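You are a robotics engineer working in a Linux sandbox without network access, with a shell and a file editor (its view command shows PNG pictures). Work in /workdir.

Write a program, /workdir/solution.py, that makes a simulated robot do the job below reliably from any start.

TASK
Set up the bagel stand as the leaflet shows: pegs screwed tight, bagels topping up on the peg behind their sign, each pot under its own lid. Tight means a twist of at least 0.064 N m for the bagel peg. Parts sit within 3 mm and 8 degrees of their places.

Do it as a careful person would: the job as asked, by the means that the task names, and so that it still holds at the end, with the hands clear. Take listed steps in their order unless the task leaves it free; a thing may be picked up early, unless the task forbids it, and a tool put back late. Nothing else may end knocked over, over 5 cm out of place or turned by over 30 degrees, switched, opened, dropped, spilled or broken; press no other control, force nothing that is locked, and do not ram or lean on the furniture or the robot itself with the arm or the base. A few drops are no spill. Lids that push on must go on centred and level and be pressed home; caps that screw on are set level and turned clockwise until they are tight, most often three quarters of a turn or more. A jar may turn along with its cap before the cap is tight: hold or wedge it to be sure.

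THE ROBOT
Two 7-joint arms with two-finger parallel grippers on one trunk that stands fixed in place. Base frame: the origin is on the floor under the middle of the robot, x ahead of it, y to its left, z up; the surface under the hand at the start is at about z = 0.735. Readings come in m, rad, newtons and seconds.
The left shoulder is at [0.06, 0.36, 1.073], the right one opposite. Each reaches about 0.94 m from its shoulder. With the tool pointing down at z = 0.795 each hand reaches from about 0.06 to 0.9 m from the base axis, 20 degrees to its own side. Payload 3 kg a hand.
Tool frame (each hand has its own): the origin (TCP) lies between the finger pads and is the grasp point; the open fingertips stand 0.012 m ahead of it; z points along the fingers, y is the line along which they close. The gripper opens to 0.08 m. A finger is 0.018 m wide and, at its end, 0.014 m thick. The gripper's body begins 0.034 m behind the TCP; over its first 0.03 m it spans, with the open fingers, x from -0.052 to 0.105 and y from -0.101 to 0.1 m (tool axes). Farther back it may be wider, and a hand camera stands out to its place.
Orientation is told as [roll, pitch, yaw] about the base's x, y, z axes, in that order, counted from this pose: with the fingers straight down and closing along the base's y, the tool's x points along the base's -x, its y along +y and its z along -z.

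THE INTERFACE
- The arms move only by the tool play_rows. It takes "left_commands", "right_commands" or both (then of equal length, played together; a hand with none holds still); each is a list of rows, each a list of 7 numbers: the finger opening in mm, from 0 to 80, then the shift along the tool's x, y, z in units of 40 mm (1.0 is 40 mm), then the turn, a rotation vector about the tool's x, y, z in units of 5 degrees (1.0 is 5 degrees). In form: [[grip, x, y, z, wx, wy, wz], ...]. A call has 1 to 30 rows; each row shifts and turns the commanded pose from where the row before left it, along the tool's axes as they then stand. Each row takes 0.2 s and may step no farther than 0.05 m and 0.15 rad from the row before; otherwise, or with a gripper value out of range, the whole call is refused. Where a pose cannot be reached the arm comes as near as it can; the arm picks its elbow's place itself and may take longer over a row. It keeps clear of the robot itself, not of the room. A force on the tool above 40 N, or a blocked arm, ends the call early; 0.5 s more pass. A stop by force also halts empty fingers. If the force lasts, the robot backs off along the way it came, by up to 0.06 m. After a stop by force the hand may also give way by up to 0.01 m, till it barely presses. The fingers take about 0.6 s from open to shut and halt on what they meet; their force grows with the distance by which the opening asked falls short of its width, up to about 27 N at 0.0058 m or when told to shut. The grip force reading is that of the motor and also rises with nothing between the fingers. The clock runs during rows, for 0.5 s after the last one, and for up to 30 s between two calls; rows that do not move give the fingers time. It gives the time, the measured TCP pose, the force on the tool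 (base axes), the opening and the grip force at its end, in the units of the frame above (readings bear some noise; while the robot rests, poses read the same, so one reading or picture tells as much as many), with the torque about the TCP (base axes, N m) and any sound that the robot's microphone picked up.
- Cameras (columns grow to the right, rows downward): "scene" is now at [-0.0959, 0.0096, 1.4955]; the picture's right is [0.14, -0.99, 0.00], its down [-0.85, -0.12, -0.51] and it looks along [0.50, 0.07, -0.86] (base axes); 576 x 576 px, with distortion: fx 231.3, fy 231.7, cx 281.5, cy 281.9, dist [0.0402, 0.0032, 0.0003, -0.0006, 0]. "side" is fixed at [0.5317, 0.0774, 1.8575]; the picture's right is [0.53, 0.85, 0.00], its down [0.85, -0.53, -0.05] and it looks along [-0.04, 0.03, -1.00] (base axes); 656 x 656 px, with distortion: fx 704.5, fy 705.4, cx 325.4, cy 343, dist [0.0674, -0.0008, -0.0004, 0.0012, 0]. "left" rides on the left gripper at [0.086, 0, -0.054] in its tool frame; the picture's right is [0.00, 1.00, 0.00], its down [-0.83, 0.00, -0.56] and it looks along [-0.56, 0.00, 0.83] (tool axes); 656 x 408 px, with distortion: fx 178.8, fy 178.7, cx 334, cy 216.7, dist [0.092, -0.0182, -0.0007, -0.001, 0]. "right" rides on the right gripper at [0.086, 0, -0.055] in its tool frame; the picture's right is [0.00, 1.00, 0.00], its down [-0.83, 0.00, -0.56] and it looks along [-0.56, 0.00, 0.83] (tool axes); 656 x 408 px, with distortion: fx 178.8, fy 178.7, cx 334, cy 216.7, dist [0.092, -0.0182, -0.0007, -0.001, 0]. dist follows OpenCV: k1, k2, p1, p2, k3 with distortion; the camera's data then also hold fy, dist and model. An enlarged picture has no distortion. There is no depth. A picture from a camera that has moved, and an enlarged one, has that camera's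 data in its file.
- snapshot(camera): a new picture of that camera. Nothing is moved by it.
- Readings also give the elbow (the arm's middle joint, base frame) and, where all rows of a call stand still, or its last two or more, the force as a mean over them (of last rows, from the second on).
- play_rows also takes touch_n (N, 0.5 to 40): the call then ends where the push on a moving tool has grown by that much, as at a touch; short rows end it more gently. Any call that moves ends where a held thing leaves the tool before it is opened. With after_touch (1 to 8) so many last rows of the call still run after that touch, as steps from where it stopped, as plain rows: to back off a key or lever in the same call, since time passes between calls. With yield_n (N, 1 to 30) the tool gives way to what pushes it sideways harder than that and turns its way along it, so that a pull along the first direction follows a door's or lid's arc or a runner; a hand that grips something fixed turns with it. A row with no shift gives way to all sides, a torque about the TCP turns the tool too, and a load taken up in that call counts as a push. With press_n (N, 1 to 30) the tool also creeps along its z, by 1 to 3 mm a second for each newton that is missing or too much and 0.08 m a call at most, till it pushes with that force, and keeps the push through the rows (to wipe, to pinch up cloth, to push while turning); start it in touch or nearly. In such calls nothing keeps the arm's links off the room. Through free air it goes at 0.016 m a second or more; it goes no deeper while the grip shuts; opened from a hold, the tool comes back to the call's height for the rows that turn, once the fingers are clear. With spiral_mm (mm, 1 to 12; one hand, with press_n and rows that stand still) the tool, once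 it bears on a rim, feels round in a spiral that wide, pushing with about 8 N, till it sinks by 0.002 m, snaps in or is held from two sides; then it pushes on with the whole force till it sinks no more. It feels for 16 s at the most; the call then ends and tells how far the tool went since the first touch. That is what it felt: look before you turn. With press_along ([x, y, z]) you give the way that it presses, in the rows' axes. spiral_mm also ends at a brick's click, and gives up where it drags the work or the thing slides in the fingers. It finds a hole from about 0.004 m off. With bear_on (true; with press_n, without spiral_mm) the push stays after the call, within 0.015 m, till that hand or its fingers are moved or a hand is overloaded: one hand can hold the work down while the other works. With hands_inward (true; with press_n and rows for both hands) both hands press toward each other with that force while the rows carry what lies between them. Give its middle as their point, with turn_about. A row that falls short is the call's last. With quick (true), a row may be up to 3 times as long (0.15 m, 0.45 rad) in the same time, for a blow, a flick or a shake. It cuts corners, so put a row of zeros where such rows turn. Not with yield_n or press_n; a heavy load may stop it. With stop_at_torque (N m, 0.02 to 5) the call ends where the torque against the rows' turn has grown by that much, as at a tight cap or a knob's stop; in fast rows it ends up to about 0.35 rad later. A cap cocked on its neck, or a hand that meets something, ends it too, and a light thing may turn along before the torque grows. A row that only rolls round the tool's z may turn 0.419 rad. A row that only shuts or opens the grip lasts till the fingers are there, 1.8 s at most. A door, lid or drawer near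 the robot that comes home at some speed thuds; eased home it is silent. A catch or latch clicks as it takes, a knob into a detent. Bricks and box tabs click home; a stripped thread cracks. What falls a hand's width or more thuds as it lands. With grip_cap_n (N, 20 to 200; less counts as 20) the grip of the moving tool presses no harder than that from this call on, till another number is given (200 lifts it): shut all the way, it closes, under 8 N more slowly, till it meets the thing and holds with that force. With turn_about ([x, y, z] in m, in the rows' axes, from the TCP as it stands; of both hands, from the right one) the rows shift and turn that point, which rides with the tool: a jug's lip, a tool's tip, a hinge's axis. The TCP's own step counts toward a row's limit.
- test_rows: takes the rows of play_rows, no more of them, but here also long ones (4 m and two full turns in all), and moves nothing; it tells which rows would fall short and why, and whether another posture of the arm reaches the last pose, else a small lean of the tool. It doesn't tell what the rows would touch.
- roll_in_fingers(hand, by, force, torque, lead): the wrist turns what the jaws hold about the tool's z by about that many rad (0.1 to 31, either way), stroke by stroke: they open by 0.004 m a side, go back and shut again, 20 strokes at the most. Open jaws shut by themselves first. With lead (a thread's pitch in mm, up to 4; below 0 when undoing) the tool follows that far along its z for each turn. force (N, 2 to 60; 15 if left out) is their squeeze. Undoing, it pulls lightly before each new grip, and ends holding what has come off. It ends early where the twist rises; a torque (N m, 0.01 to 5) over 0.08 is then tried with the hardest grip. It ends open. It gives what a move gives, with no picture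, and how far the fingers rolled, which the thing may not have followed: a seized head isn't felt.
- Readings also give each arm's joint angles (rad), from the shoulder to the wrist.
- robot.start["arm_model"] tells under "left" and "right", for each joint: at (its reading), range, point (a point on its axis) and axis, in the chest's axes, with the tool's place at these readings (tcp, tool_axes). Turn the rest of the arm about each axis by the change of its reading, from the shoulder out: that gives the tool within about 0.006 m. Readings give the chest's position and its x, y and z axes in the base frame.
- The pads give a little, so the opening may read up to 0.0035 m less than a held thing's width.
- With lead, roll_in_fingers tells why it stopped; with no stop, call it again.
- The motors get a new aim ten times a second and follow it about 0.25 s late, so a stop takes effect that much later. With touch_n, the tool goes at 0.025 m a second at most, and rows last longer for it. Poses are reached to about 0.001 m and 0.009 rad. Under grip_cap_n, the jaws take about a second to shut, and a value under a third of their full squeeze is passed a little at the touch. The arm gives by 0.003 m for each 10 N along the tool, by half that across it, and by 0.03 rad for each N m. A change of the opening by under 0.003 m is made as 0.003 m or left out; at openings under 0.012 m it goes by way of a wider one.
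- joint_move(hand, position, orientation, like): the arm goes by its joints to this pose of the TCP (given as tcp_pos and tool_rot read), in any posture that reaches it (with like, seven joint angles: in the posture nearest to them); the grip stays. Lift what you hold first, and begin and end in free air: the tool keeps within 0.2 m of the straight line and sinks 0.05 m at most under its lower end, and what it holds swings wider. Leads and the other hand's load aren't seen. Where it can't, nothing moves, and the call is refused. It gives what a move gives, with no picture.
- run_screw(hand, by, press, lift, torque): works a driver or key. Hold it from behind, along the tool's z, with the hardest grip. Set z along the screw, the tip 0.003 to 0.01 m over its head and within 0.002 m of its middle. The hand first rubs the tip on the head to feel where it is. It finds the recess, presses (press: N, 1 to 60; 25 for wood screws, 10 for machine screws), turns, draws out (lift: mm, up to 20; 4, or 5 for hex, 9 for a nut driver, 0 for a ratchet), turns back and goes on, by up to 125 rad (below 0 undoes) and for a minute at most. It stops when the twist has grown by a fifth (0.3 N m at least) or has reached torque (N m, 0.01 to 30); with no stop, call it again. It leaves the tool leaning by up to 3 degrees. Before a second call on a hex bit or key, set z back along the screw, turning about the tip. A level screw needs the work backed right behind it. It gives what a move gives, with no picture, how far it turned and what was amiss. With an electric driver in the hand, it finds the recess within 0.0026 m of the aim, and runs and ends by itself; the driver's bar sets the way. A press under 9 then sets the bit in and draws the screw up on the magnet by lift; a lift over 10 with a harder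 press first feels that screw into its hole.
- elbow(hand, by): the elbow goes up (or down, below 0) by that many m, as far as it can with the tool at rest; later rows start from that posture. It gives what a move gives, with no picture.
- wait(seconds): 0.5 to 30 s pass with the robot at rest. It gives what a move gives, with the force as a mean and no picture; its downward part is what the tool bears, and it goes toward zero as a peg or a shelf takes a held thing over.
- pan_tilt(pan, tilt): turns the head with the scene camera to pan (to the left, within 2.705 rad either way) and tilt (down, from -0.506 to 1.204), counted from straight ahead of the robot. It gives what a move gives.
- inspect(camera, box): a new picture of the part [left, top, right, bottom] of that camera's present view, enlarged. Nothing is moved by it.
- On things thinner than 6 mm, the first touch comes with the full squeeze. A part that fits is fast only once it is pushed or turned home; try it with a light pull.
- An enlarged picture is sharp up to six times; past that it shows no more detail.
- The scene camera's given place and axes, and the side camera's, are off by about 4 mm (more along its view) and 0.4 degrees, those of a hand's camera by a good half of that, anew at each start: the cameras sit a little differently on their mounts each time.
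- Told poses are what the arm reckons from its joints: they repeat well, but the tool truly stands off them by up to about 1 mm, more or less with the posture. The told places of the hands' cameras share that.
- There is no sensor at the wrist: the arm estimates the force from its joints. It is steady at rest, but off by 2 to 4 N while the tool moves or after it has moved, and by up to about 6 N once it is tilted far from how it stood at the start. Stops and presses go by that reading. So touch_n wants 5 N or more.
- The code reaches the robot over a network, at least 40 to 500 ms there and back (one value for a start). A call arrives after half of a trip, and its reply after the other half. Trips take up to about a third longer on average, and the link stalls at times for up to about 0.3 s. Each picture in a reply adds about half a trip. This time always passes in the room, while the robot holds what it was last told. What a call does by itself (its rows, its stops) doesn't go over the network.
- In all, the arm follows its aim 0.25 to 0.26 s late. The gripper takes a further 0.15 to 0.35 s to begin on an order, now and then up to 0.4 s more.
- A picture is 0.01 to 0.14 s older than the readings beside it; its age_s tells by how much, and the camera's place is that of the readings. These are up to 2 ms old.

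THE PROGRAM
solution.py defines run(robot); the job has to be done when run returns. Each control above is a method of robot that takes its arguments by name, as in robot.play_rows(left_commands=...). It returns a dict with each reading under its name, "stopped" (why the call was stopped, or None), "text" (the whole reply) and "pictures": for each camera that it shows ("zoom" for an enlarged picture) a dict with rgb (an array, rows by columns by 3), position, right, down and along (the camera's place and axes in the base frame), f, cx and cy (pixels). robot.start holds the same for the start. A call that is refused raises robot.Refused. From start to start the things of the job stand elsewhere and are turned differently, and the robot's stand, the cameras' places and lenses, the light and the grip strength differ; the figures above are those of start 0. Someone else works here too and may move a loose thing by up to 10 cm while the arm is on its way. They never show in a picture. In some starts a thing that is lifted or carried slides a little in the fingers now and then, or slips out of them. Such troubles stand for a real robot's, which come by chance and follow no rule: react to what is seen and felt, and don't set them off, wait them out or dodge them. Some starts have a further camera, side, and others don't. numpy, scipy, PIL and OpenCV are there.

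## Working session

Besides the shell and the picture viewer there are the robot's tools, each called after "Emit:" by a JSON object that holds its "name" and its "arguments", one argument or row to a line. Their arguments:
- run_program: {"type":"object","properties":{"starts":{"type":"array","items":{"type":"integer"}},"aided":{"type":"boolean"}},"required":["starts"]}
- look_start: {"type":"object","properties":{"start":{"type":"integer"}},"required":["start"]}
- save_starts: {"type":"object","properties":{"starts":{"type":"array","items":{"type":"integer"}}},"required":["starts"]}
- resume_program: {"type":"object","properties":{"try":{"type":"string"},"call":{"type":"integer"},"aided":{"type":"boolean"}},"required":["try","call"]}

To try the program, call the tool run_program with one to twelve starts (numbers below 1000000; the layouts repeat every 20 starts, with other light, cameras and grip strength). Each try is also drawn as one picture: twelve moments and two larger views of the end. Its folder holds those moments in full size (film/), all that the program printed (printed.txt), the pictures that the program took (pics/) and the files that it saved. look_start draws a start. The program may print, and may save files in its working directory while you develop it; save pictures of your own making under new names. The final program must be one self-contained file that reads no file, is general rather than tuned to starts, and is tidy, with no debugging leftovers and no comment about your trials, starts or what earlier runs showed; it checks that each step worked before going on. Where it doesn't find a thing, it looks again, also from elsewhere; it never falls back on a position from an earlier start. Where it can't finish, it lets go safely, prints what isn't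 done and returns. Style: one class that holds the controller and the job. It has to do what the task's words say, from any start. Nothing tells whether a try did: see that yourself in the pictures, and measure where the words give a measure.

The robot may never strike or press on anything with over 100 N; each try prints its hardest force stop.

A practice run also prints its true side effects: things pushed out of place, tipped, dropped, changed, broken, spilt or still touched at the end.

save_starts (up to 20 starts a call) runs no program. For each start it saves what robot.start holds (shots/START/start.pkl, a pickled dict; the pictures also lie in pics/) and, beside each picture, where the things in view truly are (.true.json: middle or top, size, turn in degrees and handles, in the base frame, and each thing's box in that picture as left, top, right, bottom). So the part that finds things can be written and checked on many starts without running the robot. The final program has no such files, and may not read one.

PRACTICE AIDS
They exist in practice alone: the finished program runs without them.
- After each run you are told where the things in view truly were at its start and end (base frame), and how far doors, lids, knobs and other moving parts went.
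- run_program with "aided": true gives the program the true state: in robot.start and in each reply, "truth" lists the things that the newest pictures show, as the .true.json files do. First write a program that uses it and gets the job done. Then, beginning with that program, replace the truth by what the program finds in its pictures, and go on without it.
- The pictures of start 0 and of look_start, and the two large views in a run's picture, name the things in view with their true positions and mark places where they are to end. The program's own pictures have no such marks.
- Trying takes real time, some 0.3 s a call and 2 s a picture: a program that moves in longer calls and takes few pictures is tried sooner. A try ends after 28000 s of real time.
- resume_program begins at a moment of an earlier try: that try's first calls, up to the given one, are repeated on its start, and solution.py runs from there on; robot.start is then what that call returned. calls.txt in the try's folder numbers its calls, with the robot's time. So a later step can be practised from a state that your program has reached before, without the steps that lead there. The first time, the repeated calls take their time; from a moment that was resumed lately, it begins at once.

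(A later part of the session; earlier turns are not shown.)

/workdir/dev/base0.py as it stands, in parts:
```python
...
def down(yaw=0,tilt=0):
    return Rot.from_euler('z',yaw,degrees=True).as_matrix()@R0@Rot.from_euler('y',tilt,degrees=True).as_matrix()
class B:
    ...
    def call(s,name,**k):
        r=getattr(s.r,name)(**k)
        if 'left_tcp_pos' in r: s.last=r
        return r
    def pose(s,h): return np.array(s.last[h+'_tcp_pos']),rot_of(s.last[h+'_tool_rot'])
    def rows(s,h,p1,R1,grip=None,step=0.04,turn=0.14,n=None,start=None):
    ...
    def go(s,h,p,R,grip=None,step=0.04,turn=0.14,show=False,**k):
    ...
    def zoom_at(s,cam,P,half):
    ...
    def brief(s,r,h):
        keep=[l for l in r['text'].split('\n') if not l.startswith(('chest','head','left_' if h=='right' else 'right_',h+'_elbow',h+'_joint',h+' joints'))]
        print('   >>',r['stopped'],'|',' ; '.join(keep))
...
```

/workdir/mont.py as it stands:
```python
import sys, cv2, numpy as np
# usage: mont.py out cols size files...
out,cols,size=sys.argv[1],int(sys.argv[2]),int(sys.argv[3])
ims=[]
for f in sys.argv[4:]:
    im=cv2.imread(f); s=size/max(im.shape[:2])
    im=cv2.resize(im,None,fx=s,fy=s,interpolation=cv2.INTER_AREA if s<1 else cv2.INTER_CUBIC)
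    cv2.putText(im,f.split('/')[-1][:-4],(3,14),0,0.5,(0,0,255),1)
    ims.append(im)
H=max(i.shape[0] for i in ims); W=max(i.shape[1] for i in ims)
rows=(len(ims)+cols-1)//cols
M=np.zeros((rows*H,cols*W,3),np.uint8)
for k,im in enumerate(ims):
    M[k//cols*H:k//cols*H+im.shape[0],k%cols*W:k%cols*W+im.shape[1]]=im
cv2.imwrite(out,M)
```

Emit:
{"name": "run_program", "arguments": {
  "starts": [7],
  "aided": true
}}

```text
start 7: the program ran to its end; ended at 276 s after 68 calls; force stops 0; side effects: bs onion0 broken; picture: runs/005_start7/film.png
truly, at the start (base frame, m): bagel board middle [0.505, 0.17, 0.751], turned 69.0 degrees; sesame bagel middle [0.46, 0.517, 0.752], turned -84.0 degrees; sesame bagel middle [0.363, 0.595, 0.752], turned -14.0 degrees; sesame bagel middle [0.557, 0.44, 0.752], turned 56.0 degrees; sesame sign middle [0.513, -0.146, 0.752], turned 65.0 degrees; poppy bagel middle [0.538, 0.615, 0.752], turned -59.0 degrees; poppy bagel middle [0.373, 0.507, 0.752], turned 11.0 degrees; poppy bagel middle [0.47, 0.43, 0.752], turned 81.0 degrees; poppy sign middle [0.601, -0.108, 0.752], turned 31.0 degrees; onion bagel middle [0.383, 0.42, 0.752], turned -34.0 degrees; onion bagel middle [0.45, 0.605, 0.752], turned 36.0 degrees; onion bagel middle [0.548, 0.527, 0.752], turned 106.0 degrees; onion sign middle [0.595, -0.061, 0.752], turned 160.0 degrees; blue spread pot middle [0.449, -0.204, 0.752], turned -85.0 degrees; blue pot lid middle [0.379, -0.067, 0.748], turned -63.0 degrees; green spread pot middle [0.46, -0.052, 0.752], turned -88.0 degrees
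truly, at the end (base frame, m): bagel board middle [0.503, 0.168, 0.751], turned 70.0 degrees; sesame bagel middle [0.46, 0.517, 0.752], turned -84.0 degrees; sesame bagel middle [0.363, 0.595, 0.752], turned -14.0 degrees; sesame bagel middle [0.557, 0.44, 0.752], turned 57.0 degrees; sesame sign middle [0.513, -0.146, 0.752], turned 65.0 degrees; poppy bagel middle [0.538, 0.615, 0.752], turned -59.0 degrees; poppy bagel middle [0.373, 0.507, 0.752], turned 11.0 degrees; poppy bagel middle [0.47, 0.43, 0.752], turned 81.0 degrees; poppy sign middle [0.601, -0.108, 0.752], turned 31.0 degrees; onion bagel middle [0.383, 0.421, 0.752], turned -31.0 degrees; onion bagel middle [0.45, 0.605, 0.752], turned 36.0 degrees; onion bagel middle [0.548, 0.527, 0.752], turned 106.0 degrees; onion sign middle [0.595, -0.061, 0.752], turned 160.0 degrees; blue spread pot middle [0.449, -0.204, 0.752], turned -85.0 degrees; blue pot lid middle [0.379, -0.067, 0.748], turned -63.0 degrees; green spread pot middle [0.46, -0.052, 0.752], turned -88.0 degrees
per_force: 0.1
   >> None | time: 252.7 ; left_tcp_pos: [0.5572, 0.4399, 0.7573] ; left_tool_rot: [0.001, 0.004, -0.792] ; left_force: [-0.2, -0.6, 1.7] ; left_mean force: [-0.24, -0.73, 1.83] ; left_torque: [0.15, -0.02, 0.05] ; left_gripper_width: 0.0581 ; left_gripper_force: 2.7
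   >> None | time: 254.4 ; left_tcp_pos: [0.5572, 0.4399, 0.7574] ; left_tool_rot: [0.001, 0.004, -0.792] ; left_force: [-0.2, -0.7, 2.0] ; left_mean force: [-0.21, -0.78, 2.05] ; left_torque: [0.17, 0.0, 0.05] ; left_gripper_width: 0.0562 ; left_gripper_force: 5.5
   >> None | time: 256.1 ; left_tcp_pos: [0.5572, 0.4399, 0.7574] ; left_tool_rot: [0.001, 0.004, -0.792] ; left_force: [-0.1, -0.7, 1.6] ; left_mean force: [-0.08, -0.76, 1.74] ; left_torque: [0.17, 0.02, 0.06] ; left_gripper_width: 0.0555 ; left_gripper_force: 10.0
left t 257.4 err [-0.3 -0.7 -0.6] [ 0.24 -0.24  0.08] F [-0.1, -0.1, 0.5] w 0.0555 10.3 q [-0.003, 0.351, -0.14, 2.384, 0.112, 0.408, -1.021] []
left t 258.8 err [ 0.2 -0.2  0.5] [-0.2  -0.2  -0.09] F [-0.8, -0.9, 0.3] w 0.0555 10.8 q [-0.052, 0.51, -0.084, 2.34, 0.159, 0.293, -1.065] []
left t 261.7 err [-0.3  0.  -0.8] [0.16 0.   0.02] F [0.1, -1.3, -1.4] w 0.0726 0.2 q [-0.014, 0.351, -0.131, 2.381, 0.103, 0.414, -1.018] []
left t 263.7 err [ 0.6 -0.3  1.5] [ 0.2  -0.2   0.02] F [2.4, -1.0, -0.3] w 0.0726 0.0 q [-0.003, 0.019, -0.176, 2.939, 0.0, 0.18, -0.965] []
left t 265.2 err [-0.1 -0.3 -0.6] [-0.32  0.08 -0.09] F [0.1, -1.2, 1.6] w 0.0726 0.0 q [-0.152, 0.304, 0.054, 2.868, 0.347, -0.03, -1.234] []
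left t 266.1 err [-0.8  0.   0.1] [0.12 0.12 0.54] F [0.3, -1.0, 0.9] w 0.0726 0.1 q [-0.113, 0.3, 0.023, 2.868, 0.353, -0.026, -1.22] []
left t 267.1 err [1.2 0.5 0.1] [ 0.16  0.16 -0.44] F [0.1, -0.8, 0.4] w 0.0726 0.0 q [-0.112, 0.302, 0.017, 2.864, 0.344, -0.023, -1.23] []
   >> None | time: 269.3 ; left_tcp_pos: [0.3837, 0.4202, 0.7576] ; left_tool_rot: [0.0, 0.004, -0.793] ; left_force: [-0.4, 0.1, 1.9] ; left_mean force: [-0.05, -0.49, 0.82] ; left_torque: [0.06, -0.03, 0.04] ; left_gripper_width: 0.041 ; left_gripper_force: 17.0
left t 270.4 err [-0.4 -0.7 -0.1] [0.08 0.08 0.19] F [1.3, -0.8, -0.9] w 0.0369 16.6 q [0.178, 0.026, -0.346, 2.937, 0.044, 0.18, -0.993] []
left t 271.9 err [0.5 0.3 0.5] [-0.2  -0.2   0.14] F [0.2, -0.6, 2.1] w 0.035 17.3 q [-0.129, 0.3, 0.051, 2.862, 0.428, -0.024, -1.292] []
left t 275.4 err [-0.7 -0.7 -0.5] [-0.2  -0.2  -0.32] F [0.9, -0.6, -1.4] w 0.0718 0.1 q [0.187, 0.026, -0.351, 2.939, 0.075, 0.175, -1.028] []
```

```bash
cd /workdir; grep -E ">>" runs/005_start7/printed.txt | sed 's/right_//g; s/left_//g' | cut -c1-480 | head -24; P=runs/005_start7/pics; python3 mont.py v/a.png 5 380 $(ls $P/*zoom.png)
```

```text
   >> None | time: 8.0 ; tcp_pos: [0.7095, -0.145, 0.8179] ; tool_rot: [0.003, -0.002, 0.347] ; force: [0.4, -1.2, 0.2] ; mean force: [0.3, -1.12, 0.23] ; torque: [0.23, -0.01, 0.19] ; gripper_width: 0.0125 ; gripper_force: 20.1
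   >> stopped in row 4 (right hand): the force on the tool changed by as much as was asked; the commanded pose now lies on the row's line, as far along as the tool got | time: 17.8 ; tcp_pos: [0.4161, 0.0969, 0.8503] ; tool_rot: [0.002, 0.005, 0.351] ; force: [-1.0, -1.2, -0.6] ; torque: [0.07, -0.17, 0.1] ; gripper_width: 0.0125 ; gripper_force: 19.8 ; stopped in row 4 (right hand): the force on the tool changed by as much as was asked; the commanded pose now lies on the row
   >> stopped in row 5 (right hand): it sank and bears again, or is held from two sides; the commanded pose is now the measured one | time: 33.5 ; tcp_pos: [0.4199, 0.0945, 0.8426] ; tool_rot: [0.003, 0.002, 0.342] ; force: [0.2, -0.8, 1.4] ; mean force: [-0.08, -0.94, 7.7] ; torque: [0.37, 0.07, 0.04] ; gripper_width: 0.0125 ; gripper_force: 20.8 ; the right tool went since the first touch: [0.0035, -0.0027, -0.0076] ; stopped in row 5 (right hand): it sank and bears again, 
   >> None | time: 93.8 ; tcp_pos: [0.4198, 0.095, 0.8406] ; tool_rot: [0.0, -0.005, -1.423] ; force: [1.5, -0.2, -0.8] ; mean force: [1.29, -0.11, -0.72] ; torque: [-0.01, 0.17, -0.01] ; gripper_width: 0.0213 ; gripper_force: 0.2 ; fingers rolled: 17.453 ; strokes: 7
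   >> the twist at the wrist rose to the torque asked for | time: 116.0 ; tcp_pos: [0.4195, 0.0936, 0.8408] ; tool_rot: [0.0, -0.006, 0.428] ; force: [-0.3, -0.3, 1.6] ; mean force: [-0.41, -0.21, 1.53] ; torque: [0.15, -0.09, 0.15] ; gripper_width: 0.0213 ; gripper_force: 0.0 ; fingers rolled: 1.117 ; strokes: 3 ; stopped: the twist at the wrist rose to the torque asked for
   >> None | time: 125.3 ; tcp_pos: [0.7084, -0.0336, 0.8172] ; tool_rot: [-0.005, 0.002, 0.349] ; force: [0.5, 0.6, -0.5] ; mean force: [0.47, 0.53, -0.46] ; torque: [-0.03, -0.11, 0.11] ; gripper_width: 0.0125 ; gripper_force: 20.2
   >> stopped in row 4 (right hand): the force on the tool changed by as much as was asked; the commanded pose now lies on the row's line, as far along as the tool got | time: 135.1 ; tcp_pos: [0.4521, 0.1904, 0.8503] ; tool_rot: [0.007, -0.002, 0.349] ; force: [1.3, 0.1, 1.0] ; torque: [0.04, 0.12, 0.24] ; gripper_width: 0.0125 ; gripper_force: 20.2 ; stopped in row 4 (right hand): the force on the tool changed by as much as was asked; the commanded pose now lies on the row'
   >> None | time: 152.7 ; tcp_pos: [0.4526, 0.1876, 0.8472] ; tool_rot: [0.007, -0.012, 0.333] ; force: [0.2, 0.9, 7.8] ; mean force: [0.32, -0.46, 7.15] ; torque: [0.3, -0.03, 0.16] ; gripper_width: 0.0125 ; gripper_force: 19.3 ; the right tool went since the first touch: [0.0001, -0.0034, -0.0031]
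   >> None | time: 212.6 ; tcp_pos: [0.4522, 0.1856, 0.841] ; tool_rot: [-0.002, -0.009, -1.25] ; force: [0.0, 0.8, -0.2] ; mean force: [-0.18, 0.68, -0.76] ; torque: [0.07, -0.01, 0.11] ; gripper_width: 0.0213 ; gripper_force: 0.0 ; fingers rolled: 17.279 ; strokes: 7
   >> the twist at the wrist rose to the torque asked for | time: 235.3 ; tcp_pos: [0.4523, 0.1856, 0.8411] ; tool_rot: [-0.002, 0.003, 1.384] ; force: [-0.5, -0.8, 0.4] ; mean force: [-0.57, -1.01, 0.34] ; torque: [0.1, -0.07, 0.08] ; gripper_width: 0.0217 ; gripper_force: 0.1 ; fingers rolled: 1.518 ; strokes: 3 ; stopped: the twist at the wrist rose to the torque asked for
   >> None | time: 248.8 ; tcp_pos: [0.5572, 0.4399, 0.7573] ; tool_rot: [0.001, 0.004, -0.792] ; force: [-0.1, -0.7, 1.8] ; mean force: [-0.14, -0.68, 1.77] ; torque: [0.16, -0.01, 0.05] ; gripper_width: 0.0661 ; gripper_force: 0.0
   >> None | time: 250.1 ; tcp_pos: [0.5572, 0.4399, 0.7573] ; tool_rot: [0.001, 0.004, -0.792] ; force: [-0.3, -0.8, 1.9] ; mean force: [-0.17, -0.66, 1.8] ; torque: [0.17, -0.03, 0.06] ; gripper_width: 0.0631 ; gripper_force: 0.0
   >> None | time: 251.4 ; tcp_pos: [0.5572, 0.4399, 0.7573] ; tool_rot: [0.001, 0.004, -0.792] ; force: [-0.2, -0.8, 1.7] ; mean force: [-0.18, -0.71, 1.79] ; torque: [0.17, -0.02, 0.05] ; gripper_width: 0.06 ; gripper_force: 0.1
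   >> None | time: 252.7 ; tcp_pos: [0.5572, 0.4399, 0.7573] ; tool_rot: [0.001, 0.004, -0.792] ; force: [-0.2, -0.6, 1.7] ; mean force: [-0.24, -0.73, 1.83] ; torque: [0.15, -0.02, 0.05] ; gripper_width: 0.0581 ; gripper_force: 2.7
   >> None | time: 254.4 ; tcp_pos: [0.5572, 0.4399, 0.7574] ; tool_rot: [0.001, 0.004, -0.792] ; force: [-0.2, -0.7, 2.0] ; mean force: [-0.21, -0.78, 2.05] ; torque: [0.17, 0.0, 0.05] ; gripper_width: 0.0562 ; gripper_force: 5.5
   >> None | time: 256.1 ; tcp_pos: [0.5572, 0.4399, 0.7574] ; tool_rot: [0.001, 0.004, -0.792] ; force: [-0.1, -0.7, 1.6] ; mean force: [-0.08, -0.76, 1.74] ; torque: [0.17, 0.02, 0.06] ; gripper_width: 0.0555 ; gripper_force: 10.0
   >> None | time: 269.3 ; tcp_pos: [0.3837, 0.4202, 0.7576] ; tool_rot: [0.0, 0.004, -0.793] ; force: [-0.4, 0.1, 1.9] ; mean force: [-0.05, -0.49, 0.82] ; torque: [0.06, -0.03, 0.04] ; gripper_width: 0.041 ; gripper_force: 17.0
```

View /workdir/v/a.png

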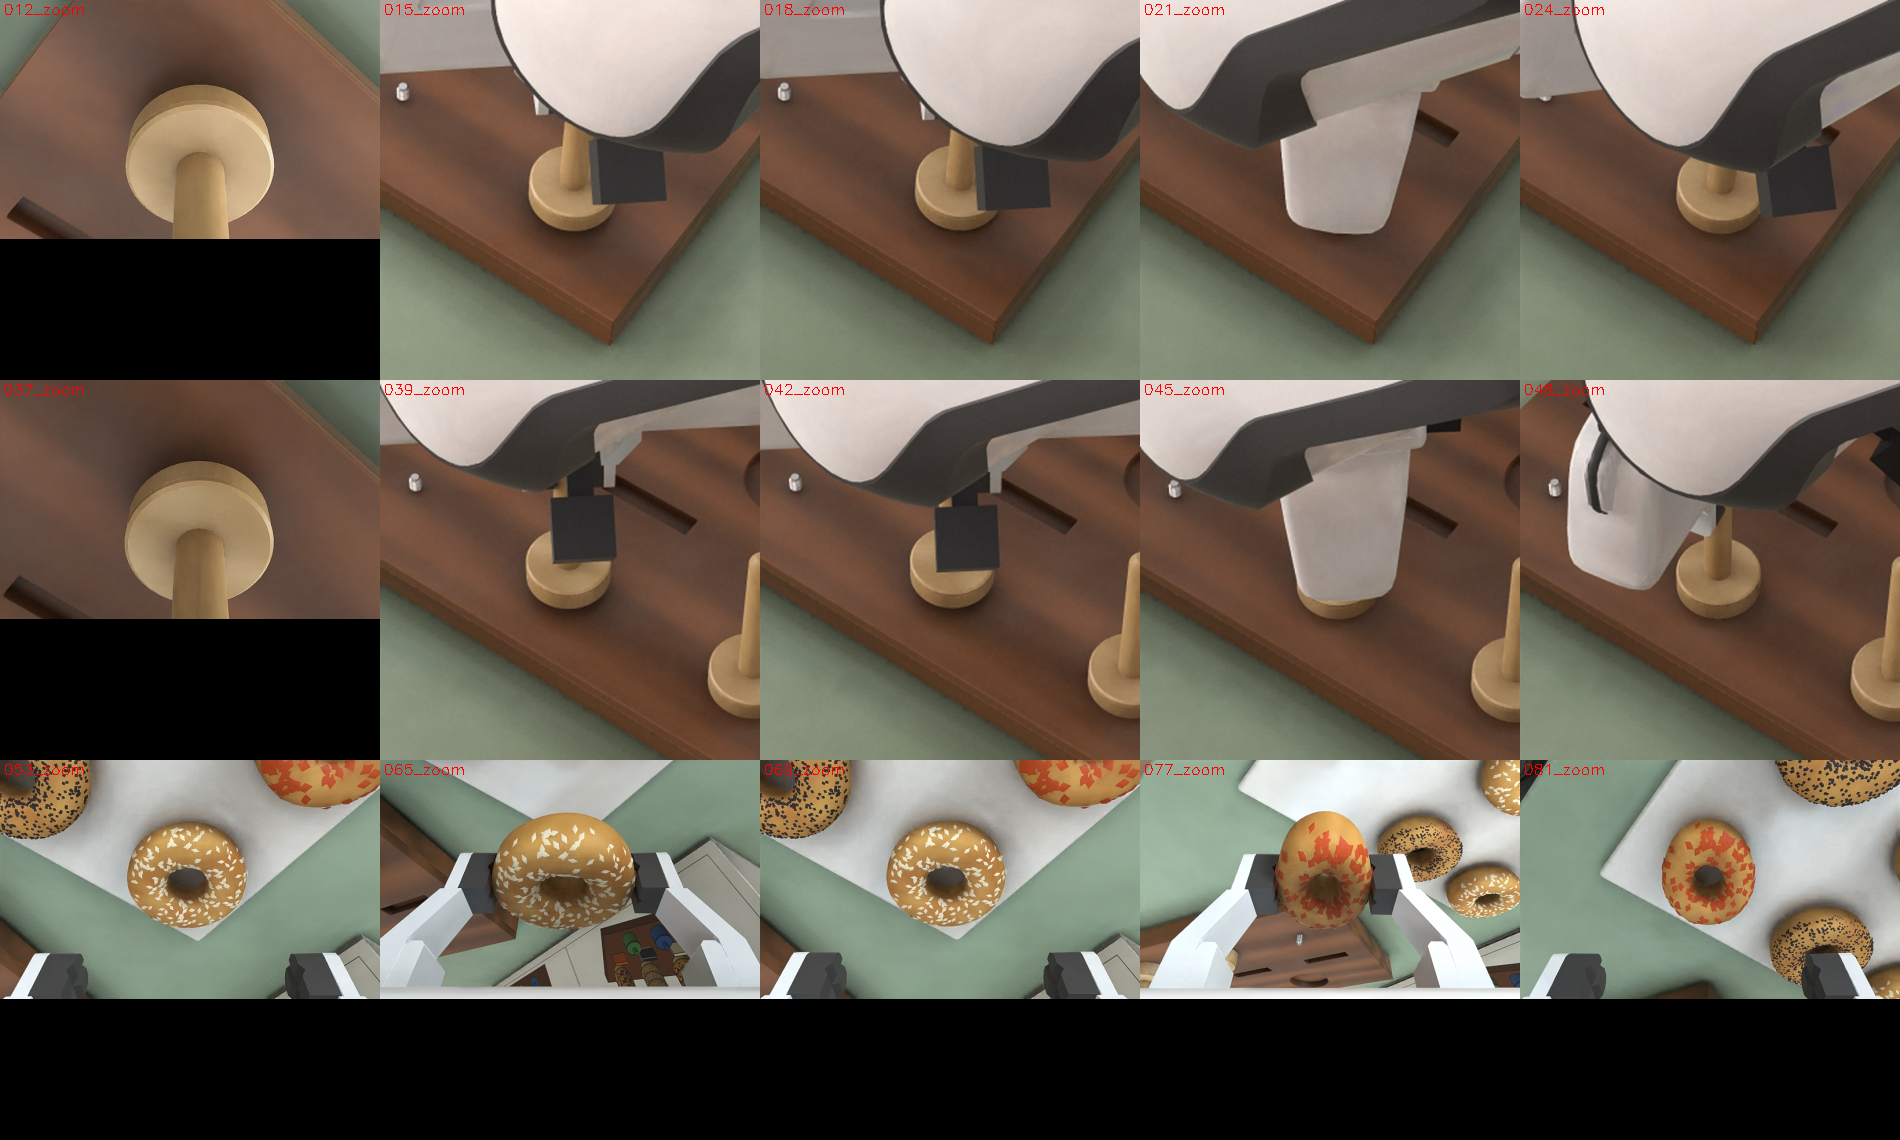

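```bash
cd /workdir; cat dev/base0.py - > solution.py <<'E'
def run(robot):
    b=B(robot)
    T={t['name']:t for t in robot.start['truth']}
    pickle.dump({k:v for k,v in robot.start.items() if k!='pictures'},open('start.pkl','wb'))
    def both(pl,pr):
        n=int(max(np.linalg.norm(b.pose('left')[0]-pl),np.linalg.norm(b.pose('right')[0]-pr))/0.045)+1
        return b.call('play_rows',left_commands=b.rows('left',np.array(pl),down(0),n=n),right_commands=b.rows('right',np.array(pr),down(0),n=n))
    both([0.3,0.68,1.2],[0.3,-0.58,1.15])
    O=np.array(T['bagel board']['centre'])
    b.zoom_at('scene',O+[0,0,0],130)
    b.zoom_at('scene',O+[0.04,-0.29,0],70)
    b.zoom_at('scene',O+[0.15,0,0.05],70)
    b.go('left',[O[0]-0.05,O[1]+0.33,0.95],down(0))
    b.zoom_at('left',O+[0,0.33,0],230)
    p,R=b.pose('left')
    b.zoom_at('left',p,110)
    b.go('left',[0.3,0.68,1.2],down(0))
    b.go('right',[O[0]+0.02,O[1]-0.3,0.95],down(0))
    b.call('snapshot',camera='right')
    h='right'
    t=T['blue spread pot']; p=np.array(t['centre'][:2]+[0.766])
    def tell(tag):
        r=b.last; tt={t['name']:t for t in r['truth']}.get('blue spread pot')
        if tt: print('REL',tag,r['time'],((np.array(tt['centre'])-b.pose(h)[0])*1000).round(0),tt['tilt'],tt['yaw'],r['right_gripper_width'],r['right_gripper_force'],r['stopped'],r.get('sound'))
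        return tt
    b.go(h,[p[0],p[1],0.93],down(0))
    tt=tell('over')
    p=np.array(tt['centre'][:2]+[0.766])
    for k in range(3):
        b.go(h,[p[0],p[1],0.86],down(0),grip=58)
        b.go(h,p,down(0),step=0.03)
        b.call('play_rows',right_commands=[[0,0,0,0,0,0,0]]); b.grip[h]=0
        tell('shut')
        for q in ([p[0],p[1],0.82],[p[0],p[1],0.9],[p[0]-0.05,p[1]+0.2,0.9],[p[0],p[1],0.9],p+[0,0,0.001]):
            r=b.go(h,q,down(0)); tell('move')
            if r['stopped']:
                b.brief(r,h); b.call('wait',seconds=1); b.call('snapshot',camera='right'); tell('lost'); return
        b.call('play_rows',right_commands=[[58,0,0,0,0,0,0]]); b.grip[h]=58
        tt=tell('open'); p=np.array(tt['centre'][:2]+[0.766])
E
```

```text
(no output)
```

Emit:
{"name": "run_program", "arguments": {
  "starts": [20,21,22,23,24,25,26,28,29,30,31,32],
  "aided": true
}}

```text
start 20: the program ran to its end; ended at 58 s after 38 calls; force stops 0; side effects: none; picture: runs/006_start20/film.png
truly, at the start (base frame, m): bagel board middle [0.48, 0.133, 0.751], turned -168.0 degrees; sesame bagel middle [0.46, 0.448, 0.752], turned -89.0 degrees; sesame bagel middle [0.371, 0.534, 0.752], turned -19.0 degrees; sesame bagel middle [0.561, 0.359, 0.752], turned -133.0 degrees; sesame sign middle [0.603, -0.109, 0.752], turned -103.0 degrees; poppy bagel middle [0.547, 0.538, 0.752], turned -64.0 degrees; poppy bagel middle [0.372, 0.446, 0.752], turned 6.0 degrees; poppy bagel middle [0.462, 0.36, 0.752], turned 76.0 degrees; poppy sign middle [0.563, -0.176, 0.752], turned -112.0 degrees; onion bagel middle [0.374, 0.358, 0.752], turned -39.0 degrees; onion bagel middle [0.459, 0.536, 0.752], turned 31.0 degrees; onion bagel middle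 [0.548, 0.45, 0.752], turned 101.0 degrees; onion sign middle [0.61, -0.036, 0.752], turned -84.0 degrees; blue spread pot middle [0.464, -0.144, 0.752], turned -98.0 degrees; blue pot lid middle [0.349, -0.096, 0.748], turned -95.0 degrees; green spread pot middle [0.45, -0.051, 0.752], turned -71.0 degrees
truly, at the end (base frame, m): bagel board middle [0.48, 0.133, 0.751], turned -168.0 degrees; sesame bagel middle [0.46, 0.448, 0.752], turned -89.0 degrees; sesame bagel middle [0.371, 0.534, 0.752], turned -19.0 degrees; sesame bagel middle [0.561, 0.359, 0.752], turned -133.0 degrees; sesame sign middle [0.603, -0.109, 0.752], turned -103.0 degrees; poppy bagel middle [0.547, 0.538, 0.752], turned -64.0 degrees; poppy bagel middle [0.372, 0.446, 0.752], turned 6.0 degrees; poppy bagel middle [0.462, 0.36, 0.752], turned 76.0 degrees; poppy sign middle [0.563, -0.176, 0.752], turned -112.0 degrees; onion bagel middle [0.374, 0.358, 0.752], turned -39.0 degrees; onion bagel middle [0.459, 0.536, 0.752], turned 31.0 degrees; onion bagel middle [0.548, 0.45, 0.752], turned 101.0 degrees; onion sign middle [0.61, -0.036, 0.752], turned -84.0 degrees; blue spread pot middle [0.464, -0.143, 0.752], turned -99.0 degrees; blue pot lid middle [0.349, -0.096, 0.748], turned -95.0 degrees; green spread pot middle [0.45, -0.051, 0.752], turned -71.0 degrees
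right t 37.3 err [ 0.2 -0.8  0.1] [ 0.23 -0.17  0.  ] F [1.6, -0.9, -2.4] w 0.0471 31.3 q [0.281, 0.255, 0.187, 2.538, -0.133, 0.351, 0.586] []
REL move 37.3 [ -0.  -0. -14.] 1 -99.0 0.0471 31.3 None None
right t 38.5 err [0.  0.5 0.7] [ 0.29 -0.   -0.11] F [0.2, -0.4, -1.8] w 0.0471 30.9 q [0.251, 0.031, 0.239, 2.541, -0.007, 0.567, 0.499] []
REL move 38.5 [  0.   1. -14.] 1 -99.0 0.0471 30.9 None None
right t 40.4 err [-0.7 -0.6 -1.1] [-0.29 -0.12  0.17] F [2.0, -0.6, -1.6] w 0.0471 30.9 q [0.503, 0.264, 0.363, 2.234, -0.159, 0.668, 0.976] []
REL move 40.4 [  1.  -0. -14.] 0 -98.0 0.0471 30.9 None None
right t 42.3 err [ 0.3  0.1 -0.6] [ 0.    0.4  -0.11] F [1.6, -1.1, -3.3] w 0.0471 30.6 q [0.248, 0.038, 0.243, 2.534, -0.012, 0.576, 0.501] []
REL move 42.3 [ -0.  -0. -13.] 0 -99.0 0.0471 30.6 None None
right t 43.7 err [0.7 0.6 0.4] [-0.11 -0.11 -0.  ] F [1.1, -1.0, -0.1] w 0.0471 31.3 q [0.325, 0.417, 0.127, 2.494, -0.223, 0.239, 0.658] []
REL move 43.7 [  0.   0. -13.] 0 -99.0 0.0471 31.3 None None
REL open 45.0 [  1.   1. -15.] 0 -99.0 0.0581 0.0 None None
right t 46.2 err [-0.8 -0.7  0. ] [ 0.11 -0.29  0.  ] F [1.4, -2.3, -1.4] w 0.0581 0.0 q [0.246, 0.141, 0.236, 2.546, -0.079, 0.454, 0.55] []
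right t 47.7 err [0.  0.8 0. ] [-0.11  0.    0.  ] F [1.4, -1.5, 0.6] w 0.0581 0.1 q [0.323, 0.424, 0.127, 2.489, -0.232, 0.237, 0.665] []
REL shut 49.4 [  0.   0. -14.] 0 -99.0 0.0471 31.2 None None
right t 50.5 err [ 0.2 -0.3 -0.1] [-0.    0.17  0.11] F [1.5, -1.1, -1.6] w 0.0471 31.4 q [0.26, 0.26, 0.208, 2.527, -0.147, 0.367, 0.595] []
REL move 50.5 [ -0.   0. -14.] 0 -99.0 0.0471 31.4 None None
right t 51.7 err [ 0.  -0.2 -0.5] [-0.11  0.29  0.  ] F [0.9, -1.3, -0.8] w 0.0471 30.9 q [0.23, 0.038, 0.262, 2.532, -0.016, 0.576, 0.503] []
REL move 51.7 [  0.   0. -13.] 0 -99.0 0.0471 30.9 None None
right t 53.9 err [0.8 0.8 0.6] [ 0.29 -0.17  0.  ] F [0.4, -2.0, -1.7] w 0.0471 31.1 q [0.482, 0.267, 0.382, 2.229, -0.159, 0.663, 0.979] []
REL move 53.9 [ -1.   0. -14.] 0 -99.0 0.0471 31.1 None None
right t 55.8 err [-0.8 -0.8  0.2] [ 0.06 -0.29  0.11] F [0.8, -1.1, -1.5] w 0.0471 30.9 q [0.229, 0.033, 0.262, 2.541, -0.019, 0.564, 0.504] []
REL move 55.8 [ -0.  -0. -14.] 0 -99.0 0.0471 30.9 None None
right t 57.2 err [ 0.1 -0.2  0.7] [-0.11 -0.    0.11] F [0.1, -1.6, -0.8] w 0.0471 30.3 q [0.311, 0.419, 0.138, 2.491, -0.246, 0.243, 0.674] []
REL move 57.2 [ -0.   0. -14.] 0 -99.0 0.0471 30.3 None None
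REL open 58.3 [  0.   0. -16.] 0 -99.0 0.0581 0.0 None None

start 21: the program ran to its end; ended at 56 s after 38 calls; force stops 0; side effects: none; picture: runs/006_start21/film.png
truly, at the start (base frame, m): bagel board middle [0.622, 0.217, 0.751], turned -78.0 degrees; sesame bagel middle [0.621, 0.565, 0.752], turned -90.0 degrees; sesame bagel middle [0.534, 0.653, 0.752], turned -20.0 degrees; sesame bagel middle [0.709, 0.476, 0.752], turned 50.0 degrees; sesame sign middle [0.67, -0.118, 0.752], turned -113.0 degrees; poppy bagel middle [0.71, 0.652, 0.752], turned -65.0 degrees; poppy bagel middle [0.533, 0.565, 0.752], turned 5.0 degrees; poppy bagel middle [0.621, 0.477, 0.752], turned 75.0 degrees; poppy sign middle [0.689, -0.197, 0.752], turned -178.0 degrees; onion bagel middle [0.533, 0.477, 0.752], turned -40.0 degrees; onion bagel middle [0.622, 0.653, 0.752], turned 30.0 degrees; onion bagel middle [0.709, 0.564, 0.752], turned 100.0 degrees; onion sign middle [0.814, 0.038, 0.752], turned -127.0 degrees; blue spread pot middle [0.608, -0.153, 0.752], turned -78.0 degrees; blue pot lid middle [0.486, -0.045, 0.748], turned -90.0 degrees; green spread pot middle [0.623, -0.038, 0.752], turned -109.0 degrees
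truly, at the end (base frame, m): bagel board middle [0.622, 0.217, 0.751], turned -78.0 degrees; sesame bagel middle [0.621, 0.565, 0.752], turned -90.0 degrees; sesame bagel middle [0.534, 0.653, 0.752], turned -20.0 degrees; sesame bagel middle [0.709, 0.476, 0.752], turned 50.0 degrees; sesame sign middle [0.67, -0.118, 0.752], turned -113.0 degrees; poppy bagel middle [0.71, 0.652, 0.752], turned -65.0 degrees; poppy bagel middle [0.533, 0.565, 0.752], turned 5.0 degrees; poppy bagel middle [0.621, 0.477, 0.752], turned 75.0 degrees; poppy sign middle [0.689, -0.197, 0.752], turned -178.0 degrees; onion bagel middle [0.533, 0.477, 0.752], turned -40.0 degrees; onion bagel middle [0.622, 0.653, 0.752], turned 30.0 degrees; onion bagel middle [0.709, 0.564, 0.752], turned 100.0 degrees; onion sign middle [0.814, 0.038, 0.752], turned -127.0 degrees; blue spread pot middle [0.608, -0.15, 0.752], turned -78.0 degrees; blue pot lid middle [0.486, -0.045, 0.748], turned -90.0 degrees; green spread pot middle [0.623, -0.038, 0.752], turned -109.0 degrees
9 40.0 None None
right t 34.5 err [ 0.1 -0.8 -1. ] [-0.11  0.17  0.  ] F [0.2, -0.6, 0.1] w 0.0469 39.8 q [0.361, 0.508, 0.0, 2.077, 0.0, 0.56, 0.363] []
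REL move 34.5 [  1.   1. -14.] 1 -78.0 0.0469 39.8 None None
right t 35.8 err [-0.5 -0.3  0.1] [ 0.52  0.11 -0.  ] F [-0.8, -1.0, -0.1] w 0.0469 40.1 q [0.354, 0.34, 0.007, 2.087, 0.009, 0.712, 0.354] []
REL move 35.8 [  0.   1. -14.] 1 -78.0 0.0469 40.1 None None
right t 37.7 err [ 0.4  0.1 -0.2] [ 0.11 -0.11 -0.23] F [0.1, -0.7, 1.0] w 0.0469 40.2 q [0.609, 0.492, 0.084, 1.845, -0.054, 0.805, 0.724] []
REL move 37.7 [  1.   1. -15.] 1 -79.0 0.0469 40.2 None None
right t 39.6 err [0.1 0.7 1.7] [-0.4  -0.17 -0.12] F [1.3, 0.6, 1.3] w 0.0469 40.3 q [0.353, 0.342, 0.012, 2.082, -0.016, 0.717, 0.379] []
REL move 39.6 [  1.   0. -15.] 0 -79.0 0.0469 40.3 None None
right t 41.2 err [ 0.  -0.1 -0.6] [-0.12  0.29  0.4 ] F [0.3, -0.3, 0.8] w 0.0469 40.1 q [0.347, 0.63, 0.014, 2.046, -0.017, 0.471, 0.367] []
REL move 41.2 [  1.   1. -14.] 0 -78.0 0.0469 40.1 None None
REL open 42.3 [  1.   1. -14.] 0 -78.0 0.0578 0.1 None None
right t 43.6 err [-0.9 -0.5 -0.4] [-0.   -0.11 -0.11] F [-0.3, -0.3, 1.1] w 0.0578 0.0 q [0.346, 0.422, 0.017, 2.087, -0.012, 0.632, 0.374] []
right t 45.1 err [0.5 0.9 0.5] [ 0.11 -0.   -0.11] F [-1.0, -0.8, 3.1] w 0.0578 0.1 q [0.37, 0.634, -0.005, 2.04, 0.01, 0.468, 0.36] []
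REL shut 46.9 [ -1.   1. -14.] 0 -78.0 0.0469 40.3 None None
right t 48.0 err [-0.3 -0.3 -0.4] [ 0.    0.   -0.11] F [1.5, -0.1, -0.6] w 0.0469 39.5 q [0.372, 0.508, -0.007, 2.075, 0.007, 0.559, 0.361] []
REL move 48.0 [ -1.   0. -15.] 0 -78.0 0.0469 39.5 None None
right t 49.3 err [-0.2 -0.3 -0.2] [ 0.    0.   -0.11] F [0.7, -1.0, 0.2] w 0.0469 40.2 q [0.37, 0.346, -0.007, 2.08, 0.003, 0.716, 0.363] []
REL move 49.3 [ -1.   0. -14.] 0 -78.0 0.0469 40.2 None None
right t 51.1 err [-0.2  0.2  0.1] [ 0.11 -0.11  0.29] F [-0.3, -1.3, 2.6] w 0.0469 40.2 q [0.618, 0.494, 0.077, 1.84, -0.049, 0.808, 0.714] []
REL move 51.1 [ -1.   1. -14.] 0 -78.0 0.0469 40.2 None None
right t 53.1 err [-0.4  0.3  0.2] [-0.29  0.17  0.  ] F [0.1, -0.2, 1.4] w 0.0469 40.2 q [0.36, 0.347, 0.005, 2.075, -0.007, 0.726, 0.368] []
REL move 53.1 [ -1.   1. -14.] 0 -78.0 0.0469 40.2 None None
right t 54.5 err [-0.1 -0.1  0.1] [0.11 0.   0.  ] F [0.0, -1.7, 1.6] w 0.0469 40.2 q [0.356, 0.63, 0.007, 2.046, -0.007, 0.466, 0.368] []
REL move 54.5 [ -1.   1. -14.] 0 -78.0 0.0469 40.2 None None
REL open 55.8 [ -1.   1. -15.] 0 -78.0 0.0578 0.1 None None

start 22: the program ran to its end; ended at 56 s after 38 calls; force stops 0; side effects: none; picture: runs/006_start22/film.png
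truly, at the start (base frame, m): bagel board middle [0.516, 0.158, 0.751], turned 95.0 degrees; sesame bagel middle [0.537, 0.509, 0.752], turned -105.0 degrees; sesame bagel middle [0.476, 0.617, 0.752], turned -35.0 degrees; sesame bagel middle [0.599, 0.401, 0.752], turned 35.0 degrees; sesame sign middle [0.63, -0.185, 0.752], turned -60.0 degrees; poppy bagel middle [0.645, 0.57, 0.752], turned -80.0 degrees; poppy bagel middle [0.453, 0.532, 0.752], turned -10.0 degrees; poppy bagel middle [0.514, 0.424, 0.752], turned 60.0 degrees; poppy sign middle [0.666, -0.109, 0.752], turned -123.0 degrees; onion bagel middle [0.429, 0.447, 0.752], turned -55.0 degrees; onion bagel middle [0.561, 0.593, 0.752], turned 15.0 degrees; onion bagel middle [0.622, 0.485, 0.752], turned 85.0 degrees; onion sign middle [0.609, -0.047, 0.752], turned -79.0 degrees; blue spread pot middle [0.533, -0.2, 0.752], turned -74.0 degrees; blue pot lid middle [0.407, -0.052, 0.748], turned -96.0 degrees; green spread pot middle [0.506, -0.052, 0.752], turned -13.0 degrees
truly, at the end (base frame, m): bagel board middle [0.516, 0.158, 0.751], turned 95.0 degrees; sesame bagel middle [0.537, 0.509, 0.752], turned -105.0 degrees; sesame bagel middle [0.476, 0.617, 0.752], turned -35.0 degrees; sesame bagel middle [0.599, 0.401, 0.752], turned 35.0 degrees; sesame sign middle [0.63, -0.185, 0.752], turned -60.0 degrees; poppy bagel middle [0.645, 0.57, 0.752], turned -80.0 degrees; poppy bagel middle [0.453, 0.532, 0.752], turned -10.0 degrees; poppy bagel middle [0.514, 0.424, 0.752], turned 60.0 degrees; poppy sign middle [0.666, -0.109, 0.752], turned -123.0 degrees; onion bagel middle [0.429, 0.447, 0.752], turned -55.0 degrees; onion bagel middle [0.561, 0.593, 0.752], turned 15.0 degrees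; onion bagel middle [0.622, 0.485, 0.752], turned 85.0 degrees; onion sign middle [0.609, -0.047, 0.752], turned -79.0 degrees; blue spread pot middle [0.534, -0.198, 0.752], turned -75.0 degrees; blue pot lid middle [0.407, -0.052, 0.748], turned -96.0 degrees; green spread pot middle [0.506, -0.052, 0.752], turned -13.0 degrees
5.0 None None
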